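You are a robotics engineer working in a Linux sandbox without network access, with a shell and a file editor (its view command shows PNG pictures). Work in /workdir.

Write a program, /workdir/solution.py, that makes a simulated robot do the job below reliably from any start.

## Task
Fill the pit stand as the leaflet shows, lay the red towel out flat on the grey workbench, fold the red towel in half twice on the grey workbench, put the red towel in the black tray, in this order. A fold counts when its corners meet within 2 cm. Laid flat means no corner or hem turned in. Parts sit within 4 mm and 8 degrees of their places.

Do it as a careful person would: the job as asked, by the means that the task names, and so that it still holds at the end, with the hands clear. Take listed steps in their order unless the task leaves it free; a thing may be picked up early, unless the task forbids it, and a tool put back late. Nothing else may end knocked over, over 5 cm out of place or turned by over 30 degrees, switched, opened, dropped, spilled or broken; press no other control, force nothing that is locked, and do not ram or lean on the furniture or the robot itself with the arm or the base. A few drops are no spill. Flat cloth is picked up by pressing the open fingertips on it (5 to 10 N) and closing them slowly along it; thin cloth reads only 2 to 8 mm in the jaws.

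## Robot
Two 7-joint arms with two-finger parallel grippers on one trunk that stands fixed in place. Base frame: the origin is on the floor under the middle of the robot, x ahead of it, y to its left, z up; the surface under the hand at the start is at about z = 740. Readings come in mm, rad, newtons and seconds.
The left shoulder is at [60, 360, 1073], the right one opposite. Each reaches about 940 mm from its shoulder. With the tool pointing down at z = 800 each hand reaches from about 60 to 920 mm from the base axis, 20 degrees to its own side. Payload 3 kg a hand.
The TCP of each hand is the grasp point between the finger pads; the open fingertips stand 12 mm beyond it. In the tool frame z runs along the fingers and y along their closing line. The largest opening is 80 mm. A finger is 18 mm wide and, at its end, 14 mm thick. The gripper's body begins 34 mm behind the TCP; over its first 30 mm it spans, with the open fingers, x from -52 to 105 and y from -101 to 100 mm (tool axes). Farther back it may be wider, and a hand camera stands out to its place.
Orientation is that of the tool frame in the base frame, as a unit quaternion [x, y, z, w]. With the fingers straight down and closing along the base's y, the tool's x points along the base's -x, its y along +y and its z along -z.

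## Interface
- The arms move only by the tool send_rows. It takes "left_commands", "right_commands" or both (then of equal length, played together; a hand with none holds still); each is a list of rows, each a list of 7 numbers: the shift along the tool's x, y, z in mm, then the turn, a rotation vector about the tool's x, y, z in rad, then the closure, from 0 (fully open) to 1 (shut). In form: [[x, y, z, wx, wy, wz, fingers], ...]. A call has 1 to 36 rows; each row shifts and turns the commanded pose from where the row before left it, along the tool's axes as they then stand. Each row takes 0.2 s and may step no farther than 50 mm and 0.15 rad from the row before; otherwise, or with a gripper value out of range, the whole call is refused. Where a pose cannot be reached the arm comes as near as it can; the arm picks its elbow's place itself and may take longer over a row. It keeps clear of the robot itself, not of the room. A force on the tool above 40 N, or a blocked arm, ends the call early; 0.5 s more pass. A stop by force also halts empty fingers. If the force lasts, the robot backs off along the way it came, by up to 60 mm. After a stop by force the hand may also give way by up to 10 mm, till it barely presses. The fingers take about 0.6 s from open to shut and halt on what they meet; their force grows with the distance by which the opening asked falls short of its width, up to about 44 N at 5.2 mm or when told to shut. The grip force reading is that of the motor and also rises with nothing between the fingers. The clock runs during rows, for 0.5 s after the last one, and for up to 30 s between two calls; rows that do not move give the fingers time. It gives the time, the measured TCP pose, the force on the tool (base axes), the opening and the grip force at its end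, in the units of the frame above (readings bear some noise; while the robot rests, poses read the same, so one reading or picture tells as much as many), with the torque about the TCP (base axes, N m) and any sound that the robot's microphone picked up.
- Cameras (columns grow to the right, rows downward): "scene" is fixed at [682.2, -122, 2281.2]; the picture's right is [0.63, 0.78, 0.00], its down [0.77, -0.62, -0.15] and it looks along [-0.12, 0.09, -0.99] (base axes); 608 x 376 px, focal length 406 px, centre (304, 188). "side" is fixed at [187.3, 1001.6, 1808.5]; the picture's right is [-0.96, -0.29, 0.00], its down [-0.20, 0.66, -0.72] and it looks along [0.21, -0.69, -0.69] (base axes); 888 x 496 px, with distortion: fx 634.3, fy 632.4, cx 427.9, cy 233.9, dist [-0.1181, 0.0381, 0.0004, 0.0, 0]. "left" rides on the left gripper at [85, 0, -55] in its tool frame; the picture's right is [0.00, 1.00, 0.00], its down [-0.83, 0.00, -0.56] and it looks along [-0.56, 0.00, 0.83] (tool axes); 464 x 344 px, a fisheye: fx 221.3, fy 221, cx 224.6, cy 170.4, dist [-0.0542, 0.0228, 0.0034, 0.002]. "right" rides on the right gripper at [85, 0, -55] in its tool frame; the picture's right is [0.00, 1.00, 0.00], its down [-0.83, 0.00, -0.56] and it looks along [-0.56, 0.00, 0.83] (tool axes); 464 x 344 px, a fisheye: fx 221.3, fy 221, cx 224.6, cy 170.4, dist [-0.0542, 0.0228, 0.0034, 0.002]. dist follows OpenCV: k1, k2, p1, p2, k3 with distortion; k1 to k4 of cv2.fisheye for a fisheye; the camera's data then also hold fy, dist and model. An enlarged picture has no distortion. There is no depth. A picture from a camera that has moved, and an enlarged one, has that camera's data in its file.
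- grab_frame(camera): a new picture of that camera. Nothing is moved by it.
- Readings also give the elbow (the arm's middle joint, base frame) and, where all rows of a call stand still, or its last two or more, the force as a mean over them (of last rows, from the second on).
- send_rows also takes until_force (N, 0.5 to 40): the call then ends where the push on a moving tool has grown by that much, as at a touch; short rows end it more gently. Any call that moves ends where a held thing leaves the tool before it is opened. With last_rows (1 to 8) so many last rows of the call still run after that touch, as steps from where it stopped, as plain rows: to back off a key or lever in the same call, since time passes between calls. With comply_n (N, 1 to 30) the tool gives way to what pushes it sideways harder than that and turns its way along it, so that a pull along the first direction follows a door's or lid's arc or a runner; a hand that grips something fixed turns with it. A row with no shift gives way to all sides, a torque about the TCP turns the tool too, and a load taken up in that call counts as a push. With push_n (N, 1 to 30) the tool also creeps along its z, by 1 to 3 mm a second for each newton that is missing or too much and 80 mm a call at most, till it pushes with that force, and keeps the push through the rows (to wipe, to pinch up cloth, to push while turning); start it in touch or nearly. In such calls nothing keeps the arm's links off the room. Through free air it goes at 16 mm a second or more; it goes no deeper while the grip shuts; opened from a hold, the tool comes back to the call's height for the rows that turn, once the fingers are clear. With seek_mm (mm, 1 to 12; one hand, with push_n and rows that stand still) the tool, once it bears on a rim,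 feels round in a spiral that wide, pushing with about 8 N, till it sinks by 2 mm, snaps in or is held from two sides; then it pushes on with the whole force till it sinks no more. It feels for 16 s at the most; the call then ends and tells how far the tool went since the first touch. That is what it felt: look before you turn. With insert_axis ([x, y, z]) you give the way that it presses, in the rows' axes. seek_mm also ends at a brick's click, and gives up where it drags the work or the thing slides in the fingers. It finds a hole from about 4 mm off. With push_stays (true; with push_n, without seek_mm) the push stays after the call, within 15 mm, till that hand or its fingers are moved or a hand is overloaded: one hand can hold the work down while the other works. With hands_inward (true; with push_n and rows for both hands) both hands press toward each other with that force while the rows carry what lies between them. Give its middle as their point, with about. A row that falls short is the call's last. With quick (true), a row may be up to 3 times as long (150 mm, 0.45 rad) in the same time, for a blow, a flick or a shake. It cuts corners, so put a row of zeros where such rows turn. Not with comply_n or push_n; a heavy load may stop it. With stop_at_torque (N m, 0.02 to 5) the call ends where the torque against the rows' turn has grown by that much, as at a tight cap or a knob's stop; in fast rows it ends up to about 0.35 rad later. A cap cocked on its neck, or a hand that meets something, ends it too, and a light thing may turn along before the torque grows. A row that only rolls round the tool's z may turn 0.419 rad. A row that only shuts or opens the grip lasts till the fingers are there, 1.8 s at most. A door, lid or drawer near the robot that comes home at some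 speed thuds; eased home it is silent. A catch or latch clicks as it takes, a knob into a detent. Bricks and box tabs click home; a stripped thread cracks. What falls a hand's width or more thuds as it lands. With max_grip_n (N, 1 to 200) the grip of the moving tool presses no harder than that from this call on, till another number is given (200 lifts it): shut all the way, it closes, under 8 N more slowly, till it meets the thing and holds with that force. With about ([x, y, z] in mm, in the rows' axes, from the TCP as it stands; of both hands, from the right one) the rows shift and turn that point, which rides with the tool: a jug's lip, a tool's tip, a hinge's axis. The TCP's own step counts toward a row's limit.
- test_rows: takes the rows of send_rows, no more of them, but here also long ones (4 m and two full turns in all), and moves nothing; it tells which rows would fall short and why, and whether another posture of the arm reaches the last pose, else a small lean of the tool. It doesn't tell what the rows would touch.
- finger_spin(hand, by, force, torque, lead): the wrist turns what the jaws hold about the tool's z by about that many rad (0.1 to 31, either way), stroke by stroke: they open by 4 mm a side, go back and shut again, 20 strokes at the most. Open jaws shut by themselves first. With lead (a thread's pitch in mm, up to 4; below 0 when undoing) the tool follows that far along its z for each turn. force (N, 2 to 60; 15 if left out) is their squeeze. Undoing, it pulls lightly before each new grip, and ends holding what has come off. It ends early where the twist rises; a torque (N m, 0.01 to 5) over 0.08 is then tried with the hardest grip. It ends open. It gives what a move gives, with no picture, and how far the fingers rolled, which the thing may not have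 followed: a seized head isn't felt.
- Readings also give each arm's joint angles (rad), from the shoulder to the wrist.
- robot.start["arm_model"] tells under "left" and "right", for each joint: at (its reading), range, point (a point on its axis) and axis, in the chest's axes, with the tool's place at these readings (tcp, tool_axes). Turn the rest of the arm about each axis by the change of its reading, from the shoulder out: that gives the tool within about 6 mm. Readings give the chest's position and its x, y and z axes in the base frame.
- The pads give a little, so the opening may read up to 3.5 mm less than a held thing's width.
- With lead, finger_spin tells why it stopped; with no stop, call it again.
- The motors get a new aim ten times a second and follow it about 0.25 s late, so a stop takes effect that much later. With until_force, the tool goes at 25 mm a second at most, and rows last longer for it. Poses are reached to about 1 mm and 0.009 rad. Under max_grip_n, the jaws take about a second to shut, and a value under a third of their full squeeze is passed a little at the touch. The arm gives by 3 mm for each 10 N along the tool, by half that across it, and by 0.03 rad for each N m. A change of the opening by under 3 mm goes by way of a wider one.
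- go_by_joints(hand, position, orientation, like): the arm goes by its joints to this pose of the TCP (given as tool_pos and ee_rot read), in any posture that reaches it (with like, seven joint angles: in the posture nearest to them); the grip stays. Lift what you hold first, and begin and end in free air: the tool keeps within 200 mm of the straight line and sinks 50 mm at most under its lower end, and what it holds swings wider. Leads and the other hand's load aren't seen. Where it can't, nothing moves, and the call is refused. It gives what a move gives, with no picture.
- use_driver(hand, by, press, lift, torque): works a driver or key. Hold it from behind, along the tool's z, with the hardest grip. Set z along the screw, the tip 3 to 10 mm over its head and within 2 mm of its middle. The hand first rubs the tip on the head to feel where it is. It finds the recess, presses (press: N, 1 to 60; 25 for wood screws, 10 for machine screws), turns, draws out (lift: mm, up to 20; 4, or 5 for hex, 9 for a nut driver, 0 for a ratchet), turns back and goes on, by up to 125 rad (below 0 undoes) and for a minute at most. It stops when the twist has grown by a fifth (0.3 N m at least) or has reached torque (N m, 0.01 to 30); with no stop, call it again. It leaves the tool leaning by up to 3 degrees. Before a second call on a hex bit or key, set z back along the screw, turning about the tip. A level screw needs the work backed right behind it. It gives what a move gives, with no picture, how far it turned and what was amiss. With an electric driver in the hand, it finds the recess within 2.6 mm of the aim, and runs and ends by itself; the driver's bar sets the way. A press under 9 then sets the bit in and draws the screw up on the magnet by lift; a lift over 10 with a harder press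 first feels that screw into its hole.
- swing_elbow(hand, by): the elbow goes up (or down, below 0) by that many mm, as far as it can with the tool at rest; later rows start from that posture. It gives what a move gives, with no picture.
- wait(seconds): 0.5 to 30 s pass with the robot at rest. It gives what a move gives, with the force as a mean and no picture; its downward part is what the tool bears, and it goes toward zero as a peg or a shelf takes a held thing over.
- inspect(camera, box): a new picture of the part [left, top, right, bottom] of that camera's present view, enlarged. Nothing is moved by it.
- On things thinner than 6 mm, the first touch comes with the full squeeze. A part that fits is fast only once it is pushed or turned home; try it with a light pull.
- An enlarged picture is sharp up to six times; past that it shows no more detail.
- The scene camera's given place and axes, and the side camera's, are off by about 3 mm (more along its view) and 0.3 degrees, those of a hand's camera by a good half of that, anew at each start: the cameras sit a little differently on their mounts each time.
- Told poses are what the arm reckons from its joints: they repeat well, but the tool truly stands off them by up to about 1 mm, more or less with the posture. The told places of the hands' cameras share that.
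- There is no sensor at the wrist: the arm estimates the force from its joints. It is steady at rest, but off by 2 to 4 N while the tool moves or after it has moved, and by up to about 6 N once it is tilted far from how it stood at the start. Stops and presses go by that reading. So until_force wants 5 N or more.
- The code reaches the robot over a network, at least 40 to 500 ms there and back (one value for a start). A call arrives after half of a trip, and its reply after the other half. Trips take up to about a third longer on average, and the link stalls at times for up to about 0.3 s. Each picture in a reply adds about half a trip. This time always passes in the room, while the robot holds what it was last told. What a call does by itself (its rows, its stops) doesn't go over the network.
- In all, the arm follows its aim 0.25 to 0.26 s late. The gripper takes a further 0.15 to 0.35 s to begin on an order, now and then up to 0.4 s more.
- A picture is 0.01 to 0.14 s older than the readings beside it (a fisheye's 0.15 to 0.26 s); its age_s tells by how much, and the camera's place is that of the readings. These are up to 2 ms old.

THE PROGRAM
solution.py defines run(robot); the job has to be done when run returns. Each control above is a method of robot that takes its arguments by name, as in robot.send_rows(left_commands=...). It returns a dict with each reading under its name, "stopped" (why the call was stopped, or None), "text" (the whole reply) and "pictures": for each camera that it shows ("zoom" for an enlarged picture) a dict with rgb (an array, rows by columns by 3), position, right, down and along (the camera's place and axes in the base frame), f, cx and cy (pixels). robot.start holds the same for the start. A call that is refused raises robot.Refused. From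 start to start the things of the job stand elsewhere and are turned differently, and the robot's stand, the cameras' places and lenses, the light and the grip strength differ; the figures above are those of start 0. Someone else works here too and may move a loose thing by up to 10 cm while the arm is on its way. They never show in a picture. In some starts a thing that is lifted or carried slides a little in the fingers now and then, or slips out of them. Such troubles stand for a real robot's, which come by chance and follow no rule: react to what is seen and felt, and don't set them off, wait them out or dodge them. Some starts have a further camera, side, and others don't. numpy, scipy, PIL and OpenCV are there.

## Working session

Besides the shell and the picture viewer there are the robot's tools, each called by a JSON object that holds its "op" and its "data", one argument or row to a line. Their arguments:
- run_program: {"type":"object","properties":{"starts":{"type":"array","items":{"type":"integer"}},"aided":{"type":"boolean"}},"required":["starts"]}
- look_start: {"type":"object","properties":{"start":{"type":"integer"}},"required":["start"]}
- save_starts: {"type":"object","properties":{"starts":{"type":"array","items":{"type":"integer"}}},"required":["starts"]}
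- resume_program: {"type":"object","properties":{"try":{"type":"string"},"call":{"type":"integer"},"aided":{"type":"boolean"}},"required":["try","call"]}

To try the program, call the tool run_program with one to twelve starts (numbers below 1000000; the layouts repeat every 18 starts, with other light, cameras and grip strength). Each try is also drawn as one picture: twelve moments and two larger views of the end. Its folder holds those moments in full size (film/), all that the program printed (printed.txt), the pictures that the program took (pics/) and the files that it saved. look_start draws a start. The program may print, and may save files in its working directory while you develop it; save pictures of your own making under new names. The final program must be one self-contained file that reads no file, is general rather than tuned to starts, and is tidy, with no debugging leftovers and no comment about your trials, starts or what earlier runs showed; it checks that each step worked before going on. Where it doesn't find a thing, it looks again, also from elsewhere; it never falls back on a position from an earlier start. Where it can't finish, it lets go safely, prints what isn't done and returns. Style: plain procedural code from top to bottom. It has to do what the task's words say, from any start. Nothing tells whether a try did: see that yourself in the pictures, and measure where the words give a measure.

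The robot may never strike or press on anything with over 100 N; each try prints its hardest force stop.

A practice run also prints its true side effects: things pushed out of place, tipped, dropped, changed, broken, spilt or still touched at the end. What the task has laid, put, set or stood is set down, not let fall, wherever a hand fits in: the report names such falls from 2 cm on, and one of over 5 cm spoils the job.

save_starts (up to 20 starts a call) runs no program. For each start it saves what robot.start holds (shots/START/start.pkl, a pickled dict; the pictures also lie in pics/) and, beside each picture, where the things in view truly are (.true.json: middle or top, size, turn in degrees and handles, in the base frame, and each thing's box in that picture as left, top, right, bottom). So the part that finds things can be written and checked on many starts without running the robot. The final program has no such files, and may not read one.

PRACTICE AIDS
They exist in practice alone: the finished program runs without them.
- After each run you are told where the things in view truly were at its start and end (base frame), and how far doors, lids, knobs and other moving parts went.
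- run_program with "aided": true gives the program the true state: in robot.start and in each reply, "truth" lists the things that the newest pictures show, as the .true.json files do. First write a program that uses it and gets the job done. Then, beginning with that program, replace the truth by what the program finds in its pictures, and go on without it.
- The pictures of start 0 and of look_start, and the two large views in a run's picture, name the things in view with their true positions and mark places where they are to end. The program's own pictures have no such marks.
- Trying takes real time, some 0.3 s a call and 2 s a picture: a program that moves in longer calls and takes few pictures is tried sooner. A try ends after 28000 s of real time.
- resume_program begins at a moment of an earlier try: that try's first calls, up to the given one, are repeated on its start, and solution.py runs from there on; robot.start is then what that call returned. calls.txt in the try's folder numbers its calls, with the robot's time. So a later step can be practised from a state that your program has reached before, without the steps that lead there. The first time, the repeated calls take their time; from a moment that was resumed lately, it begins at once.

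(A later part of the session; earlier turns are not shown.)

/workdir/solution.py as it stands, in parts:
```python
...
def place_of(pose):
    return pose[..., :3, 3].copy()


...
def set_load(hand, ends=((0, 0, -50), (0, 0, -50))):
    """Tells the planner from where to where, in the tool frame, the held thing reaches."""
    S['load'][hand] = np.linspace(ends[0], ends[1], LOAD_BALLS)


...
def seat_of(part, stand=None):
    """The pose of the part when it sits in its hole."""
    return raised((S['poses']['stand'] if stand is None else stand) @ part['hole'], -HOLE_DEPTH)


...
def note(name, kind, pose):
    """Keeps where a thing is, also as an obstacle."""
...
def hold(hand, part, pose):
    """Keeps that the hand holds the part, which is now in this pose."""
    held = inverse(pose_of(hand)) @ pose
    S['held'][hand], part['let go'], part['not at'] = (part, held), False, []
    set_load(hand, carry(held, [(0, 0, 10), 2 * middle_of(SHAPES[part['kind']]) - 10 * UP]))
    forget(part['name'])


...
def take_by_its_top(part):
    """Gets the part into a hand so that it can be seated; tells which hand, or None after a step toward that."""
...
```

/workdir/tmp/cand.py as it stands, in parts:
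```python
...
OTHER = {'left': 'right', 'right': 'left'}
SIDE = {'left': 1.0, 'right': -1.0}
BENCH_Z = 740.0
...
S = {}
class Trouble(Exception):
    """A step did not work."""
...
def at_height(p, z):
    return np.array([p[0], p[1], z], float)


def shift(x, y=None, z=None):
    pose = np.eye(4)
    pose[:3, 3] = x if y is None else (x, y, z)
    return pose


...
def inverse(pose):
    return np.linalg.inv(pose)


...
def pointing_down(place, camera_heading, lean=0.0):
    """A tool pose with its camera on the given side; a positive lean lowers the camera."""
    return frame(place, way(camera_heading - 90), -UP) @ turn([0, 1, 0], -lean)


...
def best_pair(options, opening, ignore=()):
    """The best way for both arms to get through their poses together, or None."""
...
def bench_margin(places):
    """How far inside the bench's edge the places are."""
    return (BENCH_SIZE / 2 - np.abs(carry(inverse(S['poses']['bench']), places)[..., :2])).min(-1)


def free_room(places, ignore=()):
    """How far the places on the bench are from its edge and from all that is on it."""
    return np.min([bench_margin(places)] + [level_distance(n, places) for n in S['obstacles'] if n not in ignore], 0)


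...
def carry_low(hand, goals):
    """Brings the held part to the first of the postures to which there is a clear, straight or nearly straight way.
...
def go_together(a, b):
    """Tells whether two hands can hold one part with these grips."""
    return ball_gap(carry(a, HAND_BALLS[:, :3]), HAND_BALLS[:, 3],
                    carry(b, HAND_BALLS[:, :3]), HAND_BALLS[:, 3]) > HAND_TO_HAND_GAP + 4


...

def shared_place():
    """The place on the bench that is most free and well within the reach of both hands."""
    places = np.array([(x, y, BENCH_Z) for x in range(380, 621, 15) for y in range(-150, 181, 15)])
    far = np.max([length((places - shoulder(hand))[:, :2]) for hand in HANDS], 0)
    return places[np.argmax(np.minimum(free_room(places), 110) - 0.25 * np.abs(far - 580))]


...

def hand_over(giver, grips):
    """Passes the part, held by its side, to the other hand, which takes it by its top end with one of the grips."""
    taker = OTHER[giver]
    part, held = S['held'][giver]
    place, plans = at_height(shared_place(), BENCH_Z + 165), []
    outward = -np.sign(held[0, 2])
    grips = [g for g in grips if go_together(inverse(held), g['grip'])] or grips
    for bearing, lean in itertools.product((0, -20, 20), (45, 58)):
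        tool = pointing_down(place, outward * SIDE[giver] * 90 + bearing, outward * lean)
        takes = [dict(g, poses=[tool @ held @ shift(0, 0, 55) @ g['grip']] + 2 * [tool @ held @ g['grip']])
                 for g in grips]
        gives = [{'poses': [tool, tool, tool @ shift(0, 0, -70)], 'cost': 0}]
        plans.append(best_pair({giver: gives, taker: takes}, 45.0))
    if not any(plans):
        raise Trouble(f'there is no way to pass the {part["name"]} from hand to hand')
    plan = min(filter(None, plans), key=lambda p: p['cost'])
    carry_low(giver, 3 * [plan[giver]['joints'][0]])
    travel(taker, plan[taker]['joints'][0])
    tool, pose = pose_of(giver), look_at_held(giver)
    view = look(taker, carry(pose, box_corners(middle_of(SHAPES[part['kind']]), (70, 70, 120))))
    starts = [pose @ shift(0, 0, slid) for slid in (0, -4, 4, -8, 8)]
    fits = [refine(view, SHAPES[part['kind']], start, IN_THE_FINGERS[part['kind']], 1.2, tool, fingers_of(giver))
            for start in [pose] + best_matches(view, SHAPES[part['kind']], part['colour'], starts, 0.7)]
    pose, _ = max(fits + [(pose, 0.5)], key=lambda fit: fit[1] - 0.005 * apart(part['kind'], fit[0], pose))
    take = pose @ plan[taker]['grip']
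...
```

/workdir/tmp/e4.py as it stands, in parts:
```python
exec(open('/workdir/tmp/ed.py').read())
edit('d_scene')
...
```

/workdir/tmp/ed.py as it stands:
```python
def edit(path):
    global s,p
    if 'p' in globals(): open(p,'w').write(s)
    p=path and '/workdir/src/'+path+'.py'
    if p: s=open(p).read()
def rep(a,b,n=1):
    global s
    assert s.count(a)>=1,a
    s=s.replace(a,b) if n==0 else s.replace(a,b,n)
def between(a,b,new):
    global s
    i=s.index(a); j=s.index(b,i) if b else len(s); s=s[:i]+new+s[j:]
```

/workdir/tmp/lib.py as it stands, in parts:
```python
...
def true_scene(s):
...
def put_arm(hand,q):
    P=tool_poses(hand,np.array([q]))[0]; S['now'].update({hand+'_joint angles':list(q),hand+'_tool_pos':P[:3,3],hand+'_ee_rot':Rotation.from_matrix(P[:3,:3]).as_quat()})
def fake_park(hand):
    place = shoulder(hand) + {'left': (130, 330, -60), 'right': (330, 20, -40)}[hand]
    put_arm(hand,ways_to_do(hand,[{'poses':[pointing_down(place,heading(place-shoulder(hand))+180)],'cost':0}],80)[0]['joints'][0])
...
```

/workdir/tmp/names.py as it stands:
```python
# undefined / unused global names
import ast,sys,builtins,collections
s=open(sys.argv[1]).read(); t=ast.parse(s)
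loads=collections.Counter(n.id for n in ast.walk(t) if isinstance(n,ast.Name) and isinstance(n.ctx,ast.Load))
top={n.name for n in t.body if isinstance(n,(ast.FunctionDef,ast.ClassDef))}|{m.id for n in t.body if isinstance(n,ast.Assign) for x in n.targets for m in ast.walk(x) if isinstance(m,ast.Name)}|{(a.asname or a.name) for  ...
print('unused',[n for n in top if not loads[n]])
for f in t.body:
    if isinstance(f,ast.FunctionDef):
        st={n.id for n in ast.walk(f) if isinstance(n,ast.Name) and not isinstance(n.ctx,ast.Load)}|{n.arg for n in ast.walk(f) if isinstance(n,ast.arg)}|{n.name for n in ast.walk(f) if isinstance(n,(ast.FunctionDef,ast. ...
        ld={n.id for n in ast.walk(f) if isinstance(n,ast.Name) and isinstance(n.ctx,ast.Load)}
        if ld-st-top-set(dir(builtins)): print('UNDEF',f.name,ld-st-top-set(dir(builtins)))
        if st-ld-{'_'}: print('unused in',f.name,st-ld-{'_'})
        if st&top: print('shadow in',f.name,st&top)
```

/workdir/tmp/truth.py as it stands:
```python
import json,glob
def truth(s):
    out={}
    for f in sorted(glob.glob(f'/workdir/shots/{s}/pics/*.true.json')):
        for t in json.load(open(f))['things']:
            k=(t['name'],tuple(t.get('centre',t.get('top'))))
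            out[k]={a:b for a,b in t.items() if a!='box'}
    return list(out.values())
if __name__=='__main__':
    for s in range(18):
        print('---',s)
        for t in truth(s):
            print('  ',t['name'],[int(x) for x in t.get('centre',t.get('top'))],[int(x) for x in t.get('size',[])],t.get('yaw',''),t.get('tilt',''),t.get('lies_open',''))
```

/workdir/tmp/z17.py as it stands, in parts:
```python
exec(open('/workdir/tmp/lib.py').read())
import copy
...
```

```bash
cd /workdir && sed -n 296,320p src/e_stand.py && python3 - <<'E'
exec(open('/workdir/tmp/ed.py').read())
edit('e_stand')
rep('''def shared_place():
    """The place on the bench that is most free and well within the reach of both hands."""''','''def shared_place(shun_edges=0.0):
    """The place on the bench that is most free and well within the reach of both hands."""''')
rep('''    return places[np.argmax(np.minimum(free_room(places), 110) - 0.25 * np.abs(far - 580))]''','''    return places[np.argmax(np.minimum(free_room(places), 110) - 0.25 * np.abs(far - 580)
                            + shun_edges * np.minimum(bench_margin(places), 250))]''')
between('def hand_over(giver, grips):','    carry_low(giver, 3 *','''def plan_hand_over(giver, grips):
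    """Prefers a low place far from the edges, so that a part that slips stays on the bench."""
    part, held = S['held'][giver]
    outward = -np.sign(held[0, 2])
    grips = [g for g in grips if go_together(inverse(held), g['grip'])] or grips
    for place in (at_height(shared_place(0.4), BENCH_Z + 135), at_height(shared_place(), BENCH_Z + 165)):
        plans = []
        for bearing, lean in itertools.product((0, -20, 20), (45, 58)):
            tool = pointing_down(place, outward * SIDE[giver] * 90 + bearing, outward * lean)
            takes = [dict(g, poses=[tool @ held @ shift(0, 0, 55) @ g['grip']] + 2 * [tool @ held @ g['grip']])
                     for g in grips]
            gives = [{'poses': [tool, tool, tool @ shift(0, 0, -70)], 'cost': 0}]
            plans.append(best_pair({giver: gives, OTHER[giver]: takes}, 45.0))
        if any(plans):
            return min(filter(None, plans), key=lambda plan: plan['cost'])
    raise Trouble(f'there is no way to pass the {part["name"]} from hand to hand')


def hand_over(giver, grips):
    """Passes the part, held by its side, to the other hand, which takes it by its top end with one of the grips."""
    taker, part, plan = OTHER[giver], S['held'][giver][0], plan_hand_over(giver, grips)
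''')
edit(None)
E
sed -n '/^def hand_over/,/^def grips_to_move/p' src/e_stand.py; sed -n '/^def best_pair/,/^def /p' src/*.py; ./final tmp/cand.py; python3 tmp/names.py tmp/cand.py
```

```text
    log('taker', [round(f[1], 2) for f in fits], err(part, pose, tool), [err(part, f[0], tool) for f in fits])
    pose, _ = max(fits + [(pose, 0.5)], key=lambda fit: fit[1] - 0.005 * apart(part['kind'], fit[0], pose))
    take = pose @ plan[taker]['grip']
    if length(place_of(take - tool)) < 25 or angle_between(take, pose_of(taker)) > 14:
        raise Trouble(f'the {part["name"]} has slid too far in the fingers')
    S['opening'][taker] = thickness(part, inverse(plan[taker]['grip'])) + PLAY + 3
    move({taker: [pose @ shift(0, 0, 50) @ plan[taker]['grip'], S['opening'][taker]]})
    lower_to_touch(taker, take, 8.0)
    if length(place_of(pose_of(taker) - take)) > 4:
        raise Trouble('the hands met')
    grip(taker, part, pose)
    let_go(giver, PLAY + 5)
    move({giver: [tool @ shift(0, 0, -70)]}, pace=25.0)
    check_hold(taker)


def grips_to_move(part, pose):
    """The ways to take a part that is only to be set down elsewhere."""
    kind = part['kind']
    if abs(pose[2, 2]) < 0.9:
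        return [dict(g, cost=g['cost'] + 5 * rank) for rank, from_foot in enumerate([SIDE_GRIP[kind], *SPARE_GRIPS[kind]])
                for g in side_grips(part, pose, from_foot)]
    upper_end = shift(0, 0, END_GRIP[kind]) if pose[2, 2] > 0 else raised(ON_HEAD, SHAFT_GRIP)
    return [{'grip': upper_end @ pointing_down([0, 0, 0], spin, lean), 'cost': abs(lean) / 8}
            for spin in range(0, 360, 30 if kind == 'tube' else 90) for lean in (0, -15, 15, -30, -42)]
def hand_over(giver, grips):
    """Passes the part, held by its side, to the other hand, which takes it by its top end with one of the grips."""
    taker, part, plan = OTHER[giver], S['held'][giver][0], plan_hand_over(giver, grips)
    carry_low(giver, 3 * [plan[giver]['joints'][0]])
    travel(taker, plan[taker]['joints'][0])
    tool, pose = pose_of(giver), look_at_held(giver)
    view = look(taker, carry(pose, box_corners(middle_of(SHAPES[part['kind']]), (70, 70, 120))))
    starts = [pose @ shift(0, 0, slid) for slid in (0, -4, 4, -8, 8)]
    fits = [refine(view, SHAPES[part['kind']], start, IN_THE_FINGERS[part['kind']], 1.2, tool, fingers_of(giver))
            for start in [pose] + best_matches(view, SHAPES[part['kind']], part['colour'], starts, 0.7)]
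    log('taker', [round(f[1], 2) for f in fits], err(part, pose, tool), [err(part, f[0], tool) for f in fits])
    pose, _ = max(fits + [(pose, 0.5)], key=lambda fit: fit[1] - 0.005 * apart(part['kind'], fit[0], pose))
    take = pose @ plan[taker]['grip']
    if length(place_of(take - tool)) < 25 or angle_between(take, pose_of(taker)) > 14:
        raise Trouble(f'the {part["name"]} has slid too far in the fingers')
    S['opening'][taker] = thickness(part, inverse(plan[taker]['grip'])) + PLAY + 3
    move({taker: [pose @ shift(0, 0, 50) @ plan[taker]['grip'], S['opening'][taker]]})
    lower_to_touch(taker, take, 8.0)
    if length(place_of(pose_of(taker) - take)) > 4:
        raise Trouble('the hands met')
    grip(taker, part, pose)
    let_go(giver, PLAY + 5)
    move({giver: [tool @ shift(0, 0, -70)]}, pace=25.0)
    check_hold(taker)


def grips_to_move(part, pose):
def best_pair(options, opening, ignore=()):
    """The best way for both arms to get through their poses together, or None."""
    ways = {h: ways_to_do(h, options[h], opening, ignore) for h in HANDS}
    if not all(ways.values()):
        return None
    balls = {h: np.array([ball_places(h, w['joints'], opening) for w in ways[h]], np.float32) for h in HANDS}
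    right_costs = np.array([w['cost'] for w in ways['right']])
    best = None
    for left, left_balls in zip(ways['left'], balls['left']):
        if best and left['cost'] + right_costs[0] + gap_cost(np.inf) >= best['cost']:
            break
        gap = arms_gap(balls['right'], left_balls).min(1)
        cost = np.where(gap > 0, left['cost'] + right_costs + gap_cost(gap), np.inf)
        if cost.min() < (best['cost'] if best else np.inf):
            best = {'cost': cost.min(), 'left': left, 'right': ways['right'][cost.argmin()]}
    return best


# ---------------------------------------------------------------- moving

def pose_of(hand):
2595 lines; longest 135
unused ['run']
```

```bash
cd /workdir && python3 - <<'E'
exec(open('/workdir/tmp/ed.py').read())
edit('e_stand')
rep('''    for place in (at_height(shared_place(0.4), BENCH_Z + 135), at_height(shared_place(), BENCH_Z + 165)):
''','''    places = [at_height(shared_place(0.4), BENCH_Z + 135), at_height(shared_place(), BENCH_Z + 165)]
    for place in places[::-1] if S['troubles'] > 2 else places:
''')
edit(None)
E
wc src/g_towel.py; sed -n '/^# -* folding/,$p' src/g_towel.py | head -c 29000
```

```text
  576  3676 29025 src/g_towel.py
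# ---------------------------------------------------------------- folding

def arc(begin, end):
    """The way of a hem that is folded over. It comes down at a low angle, so that the cloth stays taut."""
    angle = np.linspace(0, np.pi, 13)[:, None]
    left = (1 + np.cos(angle)) / 2
    return end - left * (end - begin) + np.minimum(0.38 * np.sin(angle), 0.55 * left) * length(end - begin) * UP


def fold_strokes(corners, layers, inset=INSET, slanted=HANDS):
    """Each hand's ways to fold one layer from right to left, or two layers away from the robot."""
    corners = np.roll(corners, layers - 2, 0)
    options = {}
    for hand, (corner, goal, beside, across) in (('left', corners[[0, 3, 1, 2]]), ('right', corners[[1, 2, 0, 3]])):
        onward, offset = unit(goal - corner), FOLD_OFFSET[layers][hand] * unit(corners[1] - corners[0])
        aside = unit(goal - across)
        path = arc(corner + INSET * onward + inset * unit(beside - corner),
                   goal + offset - GATHERED[layers][hand] * onward - inset * aside + (2 * LAYER * layers - 1) * UP)
        options[hand] = strokes(path, -onward, onward, layers if hand in slanted else 1, 6, corner=corner, goal=goal, aside=aside)
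    return options


def plan_fold(corners, layers):
    """The strokes of a fold, or None. Where room is short, they begin elsewhere on the hem and the right hand slants less."""
    plan = plan_strokes(fold_strokes(corners, layers))
    for inset in (32, 56) if layers == 1 else (INSET, 10, 22):
        plan = plan or plan_strokes(fold_strokes(corners, layers, inset, ['left']))
    return plan


def fold(towel):
    """Folds the towel in half; on the way the hands look where the corners have to go."""
    plan = plan_fold(quadrangle(towel), towel['layers'])
    if not plan:
        S['sheet'] = None
        return lay_flat(towel)
    pinch(plan, towel, FEEL_FROM[towel['layers']])
    tw('pinched')
    if not follow(plan, 1, 5):
        follow(plan, 3, None, -1)
        return release(plan, -1)
    follow(plan, 5, 9)
    S['folds'] += 1
    S['corners laid'] = [(stroke['goal'], 0.0) for stroke in plan.values()]
    S['unchecked'] = [(stroke['onward'] + stroke['aside'], []) for stroke in plan.values()]
    for hand, stroke in plan.items():
        go_by_goal(hand, stroke, towel)
    tw('mid')
    follow(plan, 9, None, pace=15.0)
    for hand, (_, hidden), pile in zip(plan, S['unchecked'], (S['piles'][-1], ONE_CORNER)):
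        hidden.extend(drawn_goal(hand, plan[hand], towel) + pile)
    tw('end')
    return release(plan)


# ---------------------------------------------------------------- making room

def edge_of(pose, size=TOWEL_SIZE):
    corners = rectangle(pose, size)
    return np.linspace(corners, np.roll(corners, 1, 0), 12).reshape(-1, 3)


def slid_tray(slide):
    """The tray's pose when it is slid so from its own place."""
    x, y, angle = slide - S['tray slid']
    return shift(x, y, 0) @ S['poses']['tray'] @ turn(UP, angle)


@contextlib.contextmanager
def supposing_tray(slide):
    """Lets the planner suppose for a while that the tray is slid so."""
    tray = S['poses']['tray']
    note('tray', 'tray', slid_tray(slide))
    yield
    note('tray', 'tray', tray)


def tray_aside(edges):
    """How far to the right of its place the tray has to be to clear each of the edges; infinite if the bench ends before."""
    tray = slid_tray(0)
    most = carry(inverse(S['poses']['bench']), solid_of('tray', tray))[:, 1].min() + BENCH_SIZE[1] / 2 - 10
    asides = np.arange(0, max(most, 1), 10)
    local = (edges + asides[:, None, None, None] * (0, 1, 0) - place_of(tray)) @ tray[:3, :3]
    enough = length(np.maximum(np.abs(local[..., :2]) - TRAY_SIZE / 2, 0)).min(-1) > 40
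    return np.where(enough.any(0), asides[enough.argmax(0)], np.inf)


def can_fold_on(sheet, aside, spare):
    """Tells whether both folds can be made with so much to spare along and across the towel."""
    size = TOWEL_SIZE + spare
    halves = [rectangle(sheet @ shift(8, 70 + side * spare[1] / 2, 0), (size[0], 150)) for side in (-1, 1)]
    with supposing_tray((0, -aside, 0)):
        return (all(plan_strokes(fold_strokes(half, 2)) for half in halves)
                and plan_strokes(fold_strokes(rectangle(sheet @ shift(8, 0, 0), size), 1)))


def choose_sheet():
    """Where the towel is to be laid flat."""
    middle = place_of(S['poses']['bench'])
    sheets = np.array([shift(at_height(middle + (x, y, 0), CLOTH_Z)) @ turn(UP, angle)
                       for x in range(-250, -120, 10) for y in range(-280, -60, 10) for angle in range(-16, 17, 8)])
    edges = np.array([edge_of(sheet) for sheet in sheets])
    aside = tray_aside(edges)
    balls = np.vstack([carry(pointing_down((x, 146, 14), 90, 8), HAND_BALLS[:, :3]) for x in (-135, 122)])
    balls = np.array([carry(sheet, balls) for sheet in sheets])
    hand_room = np.min([(distance_to(name, balls) - np.tile(HAND_BALLS[:, 3], 2)).min(1)
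                        for name in S['obstacles'] if name != 'tray'], 0)
    room = free_room(edges, ['tray']).min(1)
    room_ahead = free_room(edges + (HANG - 150) * sheets[:, None, :3, 0], ['tray']).min(1)
    cost = (length((place_of(sheets) - (530, -90, CLOTH_Z)) / 70) ** 2 + [abs(heading(sheet[:3, 0]) + 5) / 8 for sheet in sheets]
            + 3 * gap_cost(room - 6) + np.maximum(30 - hand_room, 0) / 4 + 8 * (hand_room < 0) + np.maximum(-room_ahead, 0) / 5
            + 2 * (aside > 0) + aside / 60 + 50 * (room < 6))
    likely = []
    while len(likely) < 20 and np.isfinite(cost.min()):
        likely.append(cost.argmin())
        cost += 5 * (length(edges - edges[likely[-1]]).max(1) < 20)
    for spare, best in itertools.product(((30, 14), (16, 10), (4, 4), (-10, 0)), likely):
        if can_fold_on(sheets[best], aside[best], spare):
            log('sheet', spare, likely.index(best), place_of(sheets[best]) - middle, round(heading(sheets[best][:3, 0])), 'aside', aside[best], 'room %.0f hand %.0f' % (room[best], hand_room[best]))
            return sheets[best]
    raise Trouble('there is no room to lay the towel flat')


def find_tray(views):
    """Finds the tray anew in the first of the views that shows it; gives the slide from where it was thought to be."""
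    before = S['poses']['tray']
    beside = [before @ shift(far * way(side)) for far in (25, 50, 75) for side in range(0, 360, 90)]
    for view in views:
        close_up = 'along' in view
        pose, share = best_level_fit(view, 'tray', before, beside if close_up else [], 0.15, 5.0)
        log('tray share', view['camera'], share, place_of(pose - before))
        if share < 0.55:
            found = None if close_up else find_large(view, 'tray')
            pose = None if found is None else best_level_fit(view, 'tray', before, [found], 0.0, 5.0)[0]
        if pose is not None:
            note('tray', 'tray', pose)
            return np.array([*place_of(pose - before)[:2], wrap(heading(pose[:3, 0]) - heading(before[:3, 0]), 90)])
    raise Trouble('the tray is not seen')


def depth_in_tray(places):
    """How far inside the tray's rim the places are."""
    return (TRAY_SIZE / 2 - np.abs(carry(inverse(S['poses']['tray']), places)[..., :2])).min(-1)


def look_at_tray(hand):
    return find_tray(itertools.chain([look(hand, solid_of('tray', S['poses']['tray']))], clear_views()))


def slide_tray(slide):
    """Takes the tray by its rim, clear of the towel, and slides it till it is so far from its own place."""
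    stages = np.linspace(S['tray slid'], slide, 3)
    trays, options = np.array([slid_tray(stage) for stage in stages]), []
    for quarter, half in enumerate(np.tile(TRAY_SIZE / 2, 2)):
        sides = trays @ turn(UP, 90 * quarter) @ shift(half + 3.5, 0, 18)
        dislike = (3 * abs(sides[0, :3, 1] @ unit(place_of(sides[-1] - sides[0])))
                   + max(35 - length((S['towel']['rim'] - place_of(sides[0]))[:, :2]).min(), 0) / 2)
        options += [dict(o, cost=o['cost'] + dislike, outward=way(90 * quarter))
                    for o in strokes(place_of(sides), sides[:, :3, 0], np.zeros(3), 0)]
    plan = plan_strokes({'right': options}, ['tray'])
    if not plan:
        raise Trouble('the tray cannot be slid')
    park('left')
    travel('right', plan['right']['joints'][0])
    move({'right': [26.0]})
    if length(look_at_tray('right')) > 25 or length(joints_of('right') - plan['right']['joints'][0]) > 0.3:
        return
    on_rim = inverse(trays[0]) @ plan['right']['course'][0]
    begin = S['poses']['tray'] @ on_rim
    move({'right': [raised(begin, 20)]}, pace=20.0)
    if lower_to_touch('right', begin, 8.0) and pose_of('right')[2, 3] > begin[2, 3] + 6:
        raise Trouble('the hand met something at the rim of the tray')
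    course = [slid_tray(stage) @ shift(-5 * plan['right']['outward']) @ on_rim for stage in stages[1:]]
    for steps in ([8.0, 0.0, 0.0, 0.0], course, [18.0], [raised(course[-1], 80)]):
        move({'right': steps}, pace=12.0, may_stop=True, max_grip_n=200.0)
    note('tray', 'tray', slid_tray(slide))
    S['tray slid'] = stages[-1]
    S['tray slid'] += look_at_tray('right')
    log('tray slid', S['tray slid'], 'asked', np.array(slide))


def return_tray():
    """Tells whether the tray is at its own place; if not, slides it there."""
    if (np.abs(S['tray slid']) < TRAY_PLAY).all():
        return True
    slide_tray((0, 0, 0))
    return False


# ---------------------------------------------------------------- laying the towel flat

def corner_pinch(corner, toward, layers):
    """Where to pinch a corner, and the way out across the hem that runs most nearly in that direction."""
    hem, other = sorted(corner['hems'], key=lambda hem: -hem @ toward)
    inward = unit(other - (other @ hem) * hem)
    return corner['place'] + INSET * (1 if layers else 2) * (inward + hem * (1 + max(other @ hem, 0))), -inward


def drag(towel, corner, layers, path, above):
    """Takes a corner along a path, which is reckoned from where it lies; False if no hand can."""
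    options = []
    for toward in corner['hems']:
        begin, outward = corner_pinch(corner, toward, layers)
        options += strokes(begin + [np.zeros(3), *path], outward, outward, layers, corner=corner['place'])
    plan = plan_for_either_hand(options)
    if plan:
        log('drag', list(plan), path[-1])
        pinch(plan, towel, above)
        follow(plan, 1, None)
        release(plan)
        S['corners laid'] = [(corner['place'] + path[-1], corner['doubt'] - 1)]
    return bool(plan)


def drag_closer(towel, corner, layers):
    """Pulls the towel by a corner toward the near left of its place, into the left hand's reach; False if that is no use."""
    by = carry(S['sheet'], (-40, 110, 0)) - corner['place']
    by = unit(by) * min(length(by), np.clip(length((corner['place'] - shoulder('left'))[:2]) - 750, 80, 260))
    path = [45 * UP, 0.8 * by + 40 * UP, by + 3 * UP]
    useful = S['drags'] < 4 and length(by) > 50 and by @ (corner['place'] - towel['rim'].mean(0)) > 0
    if not (useful and drag(towel, corner, layers, path, FEEL_FROM[layers])):
        return False
    S['drags'] += 1
    return True


def shake_out(towel):
    """Lifts a folded or bunched towel high by one layer of a corner and trails it onto its place; False if no hand can."""
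    def doubt(corner):
        return corner['doubt'] / 2 - corner['place'] @ way(45) / 60 + (S['shakes'] + S['troubles']) * S['chance'].random()

    for corner, side in itertools.product(sorted(towel['corners'], key=doubt), (1, -1)):
        top, end = carry(S['sheet'], [(190, -110 * side, 400), (-100, 110 * side, 10)]) - corner['place']
        if drag(towel, corner, 0, [250 * UP, top, end], 45.0 if depth_in_tray(corner['place']) > -60 else FEEL_FROM[0]):
            S['shakes'], S['drags'] = S['shakes'] + 1, 0
            return True
    return False


def plan_spread(sheet, corners, layers):
    """The strokes that lift the towel by two corners, let it hang and draw it down onto the bench; or None.

    They go farther than the towel is long: the drag pulls out pleats, and a hem that has turned under.
    """
    across = corners['left']['place'] - corners['right']['place']
    options, span, ahead = {}, length(across) - 2 * INSET, sheet[:3, 0]
    for hand in HANDS:
        begin, outward = corner_pinch(corners[hand], -SIDE[hand] * across, layers)
        slack, taut = SIDE[hand] * min(span - 20, 230) / 2, SIDE[hand] * (TOWEL_SIZE[1] / 2 - INSET - 1.5)
        path = carry(sheet, [(HANG, slack, 330), (HANG, taut, 330), (HANG - 4, taut, 295), (HANG - 70, taut, 245),
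                             (65, taut, 140), (-40, taut, 45), (-114, taut, 3)])
        outward = 2 * [outward] + 7 * [np.sign(outward @ np.cross(across, UP)) * ahead]
        options[hand] = [option for last in (0, 14) for option in strokes(
            [begin, begin + 170 * UP, *path], outward, -ahead, layers, 2,
            np.outer((0, 0, -22, -22, -22, -18, -10, 0, last), ahead), corner=corners[hand]['place'])]
    return plan_strokes(options)


def spread_out(towel, corners, layers):
    """Spreads the towel by two corners; False if the hands can't."""
    plan = plan_spread(S['sheet'], corners, layers)
    if not plan:
        return False
    log('spread', layers)
    pinch(plan, towel, FEEL_FROM[layers])
    S['spreads'], S['drags'] = S['spreads'] + 1, 0
    follow(plan, 1, 3, pace=30.0)
    if move({hand: [plan[hand]['course'][3]] for hand in HANDS}, pace=5.0, may_stop=True, until_force=7.0):
        for hand, stroke in plan.items():
            short = place_of(pose_of(hand) - stroke['course'][3])
            stroke['course'] = shift(short + 2 * unit(short)) @ stroke['course']
    follow(plan, 4, None)
    log('pinched widths', width_of('left'), width_of('right'))
    release(plan)
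    S['corners laid'] = [(place_of(stroke['course'][-1]) + 25 * stroke['onward'], corners[hand]['doubt'] + 0.5)
                         for hand, stroke in plan.items()]
    return True


def lay_flat(towel):
    """One step toward a flat towel: makes room, pulls it within reach, or spreads it by two corners."""
    if S['sheet'] is None:
        S['sheet'] = choose_sheet()
    S['folds'], S['in tray'] = None, False
    if depth_in_tray(towel['rim']).max() > 20:
        if not shake_out(towel):
            raise Trouble('no hand can take the towel off the tray')
        return None
    if level_distance('tray', edge_of(S['sheet'])).min() < 22:
        aside = tray_aside(edge_of(S['sheet'])[None])[0]
        if np.isinf(aside):
            S['sheet'] = None
            raise Trouble('the tray is in the way')
        return slide_tray((0, -aside, 0))
    if S['spreads'] and towel['size'].max() < 230 and shake_out(towel):
        return None

    def doubt(pair):
        across = pair[0]['place'] - pair[1]['place']
        return (pair[0]['doubt'] + pair[1]['doubt'] + max(length(across) - 335, 150 - length(across), 0) / 10
                + abs(wrap(heading(across) - 90)) / 90 + S['spreads'] * S['chance'].random())

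    stacked = shortfall(towel) < 40 and towel['size'].prod() < 0.7 * TOWEL_SIZE.prod()
    layers = 0 if S['spreads'] and stacked else 1
    pairs = sorted(((doubt(pair), *pair) for pair in itertools.permutations(towel['corners'], 2)
                    if pair[0]['place'][1] > pair[1]['place'][1] - 100), key=lambda entry: entry[0])
    log('pairs', [(round(d, 1), l['place'][:2].astype(int), r['place'][:2].astype(int)) for d, l, r in pairs[:3]])
    while pairs:
        likely = [entry for entry in pairs if entry[0] < pairs[0][0] + 1.5]
        pairs = pairs[len(likely):]
        if (any(spread_out(towel, {'left': left, 'right': right}, layers) for _, left, right in likely)
                or any(drag_closer(towel, corner, layers) for corner in likely[0][1:])):
            return None
    if not shake_out(towel):
        raise Trouble('no hand can get at a corner of the towel')
    return None


# ---------------------------------------------------------------- putting the towel away

def closed_corner(towel):
    return towel['rim'][np.argmax(towel['rim'] @ towel['pose'][:3, :3] @ way(-135))]


def diagonal(tray, place):
    """The tray's pose on the bench, with x along the diagonal that leads away from the place."""
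    return min((raised_to(tray, BENCH_Z) @ turn(UP, 45 + 90 * quarter) for quarter in range(4)),
               key=lambda pose: carry(inverse(pose), place)[0])


def plan_transfer(towel, slide):
    """The stroke that draws the folded towel by its closed corner over a corner of the tray, slid so; or None.

    The open corners trail on the bench and over the rim, which keeps them together as long as the way is straight.
    """
    apex = closed_corner(towel)
    tray = diagonal(slid_tray(slide), apex)
    onward, outward = tray[:3, 0], unit(apex - towel['rim'].mean(0))
    begin = apex - 22 * outward + 6 * UP
    path = [begin, begin + 28 * UP, *carry(tray, INTO_TRAY)]
    cost = (max(385 - length((path[-1] - shoulder('right'))[:2]), 0) / 12 + abs(wrap(heading(onward) - heading(outward))) / 12
            + max(length(carry(inverse(tray), apex)[:2] + (RUN_UP, 0)) - 20, 0) + 3 * (slide is not S['tray slid']))
    with supposing_tray(slide):
        return plan_for_either_hand([dict(option, cost=option['cost'] + cost) for slant in (0, 15) for option in strokes(
            path, 2 * [outward] + 5 * [onward], onward, 4, slants=-slant * onward, corner=apex, slide=slide)])


def slides_in_line(apex):
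    """The slides after which the tray stands free, with its diagonal pointing at the towel's closed corner."""
    home = slid_tray(0)
    for bearing in range(-145, -80, 10):
        slide = np.array([*(apex + RUN_UP * way(bearing) - place_of(home))[:2], wrap(bearing + 127 - heading(home[:3, 0]), 90) + 8])
        edge = edge_of(slid_tray(slide), TRAY_SIZE)
        if free_room(np.maximum(edge, (apex[0] - 150, -np.inf, 0)), ['tray']).min() > 8 and bench_margin(edge).min() > -40:
            yield slide


def put_in_tray(towel):
    """Draws the folded towel into the tray, or first slides the tray into line."""
    plan = cheapest(plan_transfer(towel, slide) for slide in [S['tray slid'], *slides_in_line(closed_corner(towel))])
    if not plan:
        return lay_flat(towel)
    hand, = plan
    log('transfer', hand, plan[hand]['lean'], plan[hand]['cost'], plan[hand]['slide'], heading(plan[hand]['onward']))
    if plan[hand]['slide'] is not S['tray slid']:
        return slide_tray(plan[hand]['slide'])
    pinch(plan, towel, FEEL_FROM[4])
    tw('held')
    S['in tray'], S['unchecked'] = True, [(-plan[hand]['onward'], [])]
    follow(plan, 1, 3, pace=12.0)
    with contextlib.suppress(Trouble):
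        close_view = look(hand, solid_of('tray', S['poses']['tray']))
        moved = find_tray(itertools.chain([close_view], itertools.islice(charts(), len(S['fixed']))))
        if length(moved) > 10:
            plan[hand]['course'] = shift(*moved[:2], 0) @ plan[hand]['course']
    follow(plan, 3, None, pace=12.0)
    return release(plan)


def tend_towel():
    """Looks how far the towel has got and takes the next step; tells whether all is done."""
    towel = S['towel'] = see_towel(2 ** (S['folds'] or 0))
    tw('seen')
    log('size', towel['size'], 'short %.0f' % shortfall(towel))
    with contextlib.suppress(Trouble):
        find_tray([towel['view']])
    if lies_flat(towel):
        S.update({'folds': 0, 'spreads': 1, 'shakes': 0, 'flat size': towel['size'], 'piles': [ONE_CORNER],
                  'attempts': S['attempts'] + (S['folds'] is None)})
        fold(dict(towel, layers=1))
    elif S['folds'] == 2 and lies_folded(towel, S['flat size'] / (1, 2)):
        S['folds'], S['unchecked'] = 1, [(way(135), []), (way(45), [])]
    elif not (S['folds'] and lies_folded(towel, S['flat size'] / (S['folds'], 2)) and corners_meet(towel)):
        lay_flat(towel)
    elif S['folds'] == 1:
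        fold(towel)
    elif depth_in_tray(towel['rim']).max() < 0:
        put_in_tray(towel)
    elif depth_in_tray(towel['rim']).min() < -8:
        lay_flat(towel)
    else:
        return return_tray()
    return False


def begin_with_towel():
    forget('towel')
    S.update({'folds': None, 'spreads': 0, 'shakes': 0, 'drags': 0, 'sheet': None, 'corners laid': [], 'strokes': {},
              'attempts': 0, 'unchecked': [], 'tray slid': np.zeros(3), 'in tray': False})
```

```bash
cd /workdir && ls; ls runs 2>/dev/null | tail -30; cat tmp/z11.py; grep -n "^def \|^# --" src/g_towel.py
```

```text
__pycache__
final
mk
pics
runs
shots
solution.py
src
start0
tmp
041_start178
041_start179
042_start172
043_start172
044_start172
045_start172
046_start180
046_start181
046_start182
046_start183
046_start184
046_start185
046_start186
046_start187
046_start188
046_start189
046_start190
046_start191
047_start192
047_start193
047_start194
047_start195
047_start196
047_start197
047_start198
047_start199
047_start200
047_start201
047_start202
047_start203
import sys,glob,json
src=open('/workdir/tmp/cand.py').read().replace("    return (corners - tip) @ outward","    print('  pile',np.round(corners-tip).astype(int).tolist(),end=' ')\n    return (corners - tip) @ outward")
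exec(src)
from PIL import Image
sys.path.insert(0,'tmp'); import mont
def V(f):
    j=json.load(open(f[:-4]+'.json')); v=dict(j,rgb=np.maximum(np.array(Image.open(f).convert('RGB')),1),camera='right'); v['pose']=camera_pose(v); return v
floor_at=lambda p:BENCH_Z+4
true=dict(zip(range(180,192),(15,18,15,15,15,26,12,12,14,16,22,15))); show=[]
for d in sorted(glob.glob('runs/%s_*'%sys.argv[1])):
    fs=sorted(glob.glob(d+'/pics/*zoom.png'),key=lambda f:int(f.split('/')[-1].split('_')[0]))
    k=[i for i in range(len(fs)-14,len(fs)) if abs(json.load(open(fs[i][:-4]+'.json'))['position'][2]-905)<3 and json.load(open(fs[i][:-4]+'.json'))['f']>380][-1]
    close,over=V(fs[k]),V(fs[k-1]); show.append(fs[k])
    S.update({'poses':{'bench':shift(560,0,740)},'corners laid':[],'in tray':True,'white':{},'troubles':0})
    try:
        towel=towel_in(over,4); look_straight_down=lambda p:close
        c=at_height(close['position'],CLOTH_Z); c=min(quadrangle(towel),key=lambda q:length(q-c))
        P=piled_corners(towel,unit(c-place_of(towel['pose'])),[])
        print(d[-3:],'est %.1f'%length(P-P[:,None]).max(),'true',true.get(int(d[-3:])))
    except Exception as e: print(d,repr(e))
mont.m(show,'tmp/m.png',400,400)
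1:# ---------------------------------------------------------------- handling the towel
27:def strokes(path, outward, onward, layers, every=1, slants=0.0, **notes):
46:def plan_strokes(options, ignore=()):
57:def cheapest(plans):
61:def plan_for_either_hand(options):
65:def go_by_corner(hand, stroke, towel):
71:def go_by_goal(hand, stroke, towel):
80:def drawn_goal(hand, stroke, towel):
89:def pinch(plan, towel, above):
115:def follow(plan, *stretch, pace=25.0):
122:def clings_to(hand):
131:def rise_free(hands):
144:def release(plan, sense=1):
153:def set_towel_down():
166:# ---------------------------------------------------------------- folding
168:def arc(begin, end):
175:def fold_strokes(corners, layers, inset=INSET, slanted=HANDS):
188:def plan_fold(corners, layers):
196:def fold(towel):
221:# ---------------------------------------------------------------- making room
223:def edge_of(pose, size=TOWEL_SIZE):
228:def slid_tray(slide):
235:def supposing_tray(slide):
243:def tray_aside(edges):
253:def can_fold_on(sheet, aside, spare):
262:def choose_sheet():
289:def find_tray(views):
306:def depth_in_tray(places):
311:def look_at_tray(hand):
315:def slide_tray(slide):
347:def return_tray():
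355:# ---------------------------------------------------------------- laying the towel flat
357:def corner_pinch(corner, toward, layers):
364:def drag(towel, corner, layers, path, above):
380:def drag_closer(towel, corner, layers):
392:def shake_out(towel):
405:def plan_spread(sheet, corners, layers):
424:def spread_out(towel, corners, layers):
445:def lay_flat(towel):
484:# ---------------------------------------------------------------- putting the towel away
486:def closed_corner(towel):
490:def diagonal(tray, place):
496:def plan_transfer(towel, slide):
513:def slides_in_line(apex):
523:def put_in_tray(towel):
545:def tend_towel():
571:def begin_with_towel():
```

```bash
cd /workdir && sed -n 1,26p src/g_towel.py; sed -n '/^def piled_corners/,$p' src/f_cloth.py; grep -n "HIDDEN_SLIP\|ONE_CORNER" src/*.py; ./final tmp/cand.py; OMP_NUM_THREADS=1 timeout 100 python3 tmp/z11.py 047; tail -12 runs/047_start202/printed.txt; ls runs/047_start202
```

```text
# ---------------------------------------------------------------- handling the towel

INSET = 16.0
PINCH_HOVER = 110.0
GENTLE_GRIP = 15.0
HANG = 250.0
RUN_UP = 225.0
# The fingertips' way into the tray: along its diagonal, from its middle, and above the bench.
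INTO_TRAY = [(-175, 0, 100), (-110, 0, 110), (0, 0, 80), (56, 0, 42), (68, 0, 24)]
# By the layers that are pinched at a hem (0: only the topmost, away from the hem): the opening, the hand's slant,
# and the height from which the fingertips feel their way down.
PINCH_OPENING = {0: 28.0, 1: 44.0, 2: 44.0, 4: 60.0}
SLANT = {0: 0.0, 1: 4.5, 2: 9.0, 4: 13.5}
FEEL_FROM = {0: 22.0, 1: 10.0, 2: 10.0, 4: 16.0}
# By the layers that are folded over: how far short of their goal the fingers stop, since they have gathered some cloth,
# and how far to the side, since the upper layers shift back in the next fold and on the way into the tray.
GATHERED = {1: {'left': 37.0, 'right': 30.0}, 2: {'left': 25.0, 'right': 30.0}}
FOLD_OFFSET = {1: {'left': 13.0, 'right': 3.0}, 2: {'left': -6.5, 'right': -1.5}}
# Gathering a hem draws the towel over the bench. By the layers: how far it was drawn, and how far the stroke moves on.
DRAWN = 12.0
MAKE_UP = {1: ((-1, 8, 16), (31, 4, -4)), 2: ((-8, 4, 20, 32), (28, 16, -16, -28))}
ONE_CORNER = np.zeros((1, 3))
# A slide of the tray is a shift along x and y and a turn about its middle. So far off its place the tray may be left.
TRAY_PLAY = np.array([18.0, 18.0, 8.0])


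def piled_corners(towel, toward, hidden):
    """The corners of the layers, reckoned from the tip of their pile, at the towel's corner in that direction.

    The outline shows those that stand out, its hems show the top one, and the hidden ones were seen before.
    """
    signs = np.where(toward @ towel['pose'][:3, :2] > 0, 1, -1)
    outward = signs[:, None] * towel['pose'][:3, :2].T
    place = max(quadrangle(towel), key=lambda corner: corner @ outward.sum(0))
    view = look_straight_down(place)
    corners = outermost(view or towel['view'], place, [(3, 1), (1, 1), (1, 3)] @ outward, towel['layers']) @ outward.T
    tip = corners.max(0)
    if view:
        top = at_height(tip @ outward, floor_at(place) + LAYER * towel['layers'])
        topmost = tip - [hem_depth(view, top, *hems) for hems in (outward, outward[::-1])]
        if S['in tray']:
            hidden = [topmost @ outward + HIDDEN_SLIP * np.cross(toward, UP)]
        corners = [*corners, topmost, *(np.minimum(outward @ corner + 2, tip) for corner in hidden)]
        tw('top_%d' % (3 if S['in tray'] else {(1, 1): 3, (-1, 1): 0}.get(tuple(signs), 2)))
    log('pile', np.round(corners - tip).astype(int).tolist())
    return (corners - tip) @ outward


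def corner_gaps():
    return np.array([length(pile - pile[:, None]).max() for pile in S['piles']])


def corners_meet(towel):
    """Looks at the corners that were last laid on each other or moved; tells whether they meet.

    The open corner of the second fold has to leave some play for the way into the tray; the gaps at its rounded
    corner, and in the tray, read a little wide. Each new attempt is judged more mildly.
    """
    if S['unchecked']:
        S['piles'] = [piled_corners(towel, *pile) for pile in S['unchecked']]
        S['unchecked'] = []
    gaps = corner_gaps()
    log('GAPS', gaps, 'folds', S['folds'], 'tray', S['in tray'], 'attempt', S['attempts'])
    play = -1.0 if S['in tray'] else np.array([1.0, -7.0]) * (S['folds'] == 2)
    return (gaps + play).max() < FOLD_TOLERANCE + 0.7 * max(S['attempts'] - 1, 0)


src/f_cloth.py:8:HIDDEN_SLIP = 11.0
src/f_cloth.py:182:            hidden = [topmost @ outward + HIDDEN_SLIP * np.cross(toward, UP)]
src/g_towel.py:22:ONE_CORNER = np.zeros((1, 3))
src/g_towel.py:215:    for hand, (_, hidden), pile in zip(plan, S['unchecked'], (S['piles'][-1], ONE_CORNER)):
src/g_towel.py:553:        S.update({'folds': 0, 'spreads': 1, 'shakes': 0, 'flat size': towel['size'], 'piles': [ONE_CORNER],
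2596 lines; longest 135
  pile [[0, -1], [0, -1], [-2, 0], [-6, -5], [0, -11]] 192 est 11.0 true None
  pile [[0, -4], [0, -4], [-9, 0], [-7, -4], [0, -9]] 193 est 13.0 true None
  pile [[0, -5], [0, -5], [-9, 0], [-18, -4], [-8, -10]] 194 est 17.7 true None
  pile [[0, -2], [0, -2], [-2, 0], [-18, 0], [-9, -6]] 195 est 18.4 true None
  pile [[0, -7], [0, -7], [-11, 0], [-6, -12], [0, -17]] 196 est 20.2 true None
  pile [[0, -7], [0, -7], [-9, 0], [-15, -5], [-5, -10]] 197 est 15.2 true None
  pile [[0, -1], [0, -1], [-1, 0], [-16, 0], [-6, -6]] 198 est 15.7 true None
The stand is filled, and the towel lies folded in the tray, its corners about 12 mm apart.
calls.txt
film
film.png
pics
printed.txt
solution.pyTraceback (most recent call last):
  File "/workdir/tmp/z11.py", line 12, in <module>
    k=[i for i in range(len(fs)-14,len(fs)) if abs(json.load(open(fs[i][:-4]+'.json'))['position'][2]-905)<3 and json.load(open(fs[i][:-4]+'.json'))['f']>380][-1]
      ~~~~~~~~~~~~~~~~~~~~~~~~~~~~~~~~~~~~~~~~~~~~~~~~~~~~~~~~~~~~~~~~~~~~~~~~~~~~~~~~~~~~~~~~~~~~~~~~~~~~~~~~~~~~~~~~~~~~~~~~~~~~~~~~~~~~~~~~~~~~~~~~~~~~~~~~^^^^
IndexError: list index out of range
```

```bash
cd /workdir && ./final && python3 tmp/names.py solution.py && cp solution.py tmp/sol_048.py && cat > tmp/z18.py <<'E'
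exec(open('/workdir/tmp/lib.py').read())
def pick(hand,part,w):
    put_arm(hand,w['joints'][-1]); S['now'][hand+'_width']=16; hold(hand,part,S['poses'][part['name']]); put_arm(hand,w['joints'][2]); return True
def hand_over(giver,grips):
    p=plan_hand_over(giver,grips); print(p['cost'],place_of(p[giver]['poses'][0]))
def put_down(h,p): pass
true_scene(1); S['troubles']=0
for p in S['parts'][:3]:
    fake_park('right'); fake_park('left'); take_by_its_top(p)
    p['seated']=True; note(p['name'],p['kind'],seat_of(p)); S['held'].clear(); set_load('left'); set_load('right')
E
head -12 tmp/lib.py; OMP_NUM_THREADS=1 timeout 100 python3 tmp/z18.py
```

```text
2596 lines; longest 135
unused ['run']
import pickle,time,json,sys,glob,os
sys.path.insert(0,'/workdir/tmp')
from truth import truth
def load(*parts):
    for p in parts: exec(compile(open(f'/workdir/src/{p}.py').read(),p,'exec'),globals())
load('a_core','b_cam')
np.set_printoptions(precision=2,suppress=True,linewidth=200)
def V(run,n): return pickle.load(open(f'/workdir/runs/{run}/v{n:03d}.pkl','rb'))
def rect(v,pose,xr,yr,res):
    xs=np.arange(xr[0],xr[1],res)+res/2; ys=np.arange(yr[1],yr[0],-res)-res/2
    g=np.stack(list(np.meshgrid(xs,ys))+[np.zeros((len(ys),len(xs)))],-1)
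    return sample(v['rgb'],project(v,carry(pose,g)))[:,:,::-1].copy()
```

```bash
cd /workdir && sed -i "s/S\['parts'\]\[:3\]/S['parts']/" tmp/z18.py && OMP_NUM_THREADS=1 timeout 100 python3 tmp/z18.py
```

```text
5.693262984881485 [605. -45. 875.]
6.286278886536583 [605. -45. 875.]
6.184506652489252 [605. -45. 875.]
7.322855472251057 [605. -45. 875.]
6.695538091420808 [605. -45. 875.]
```

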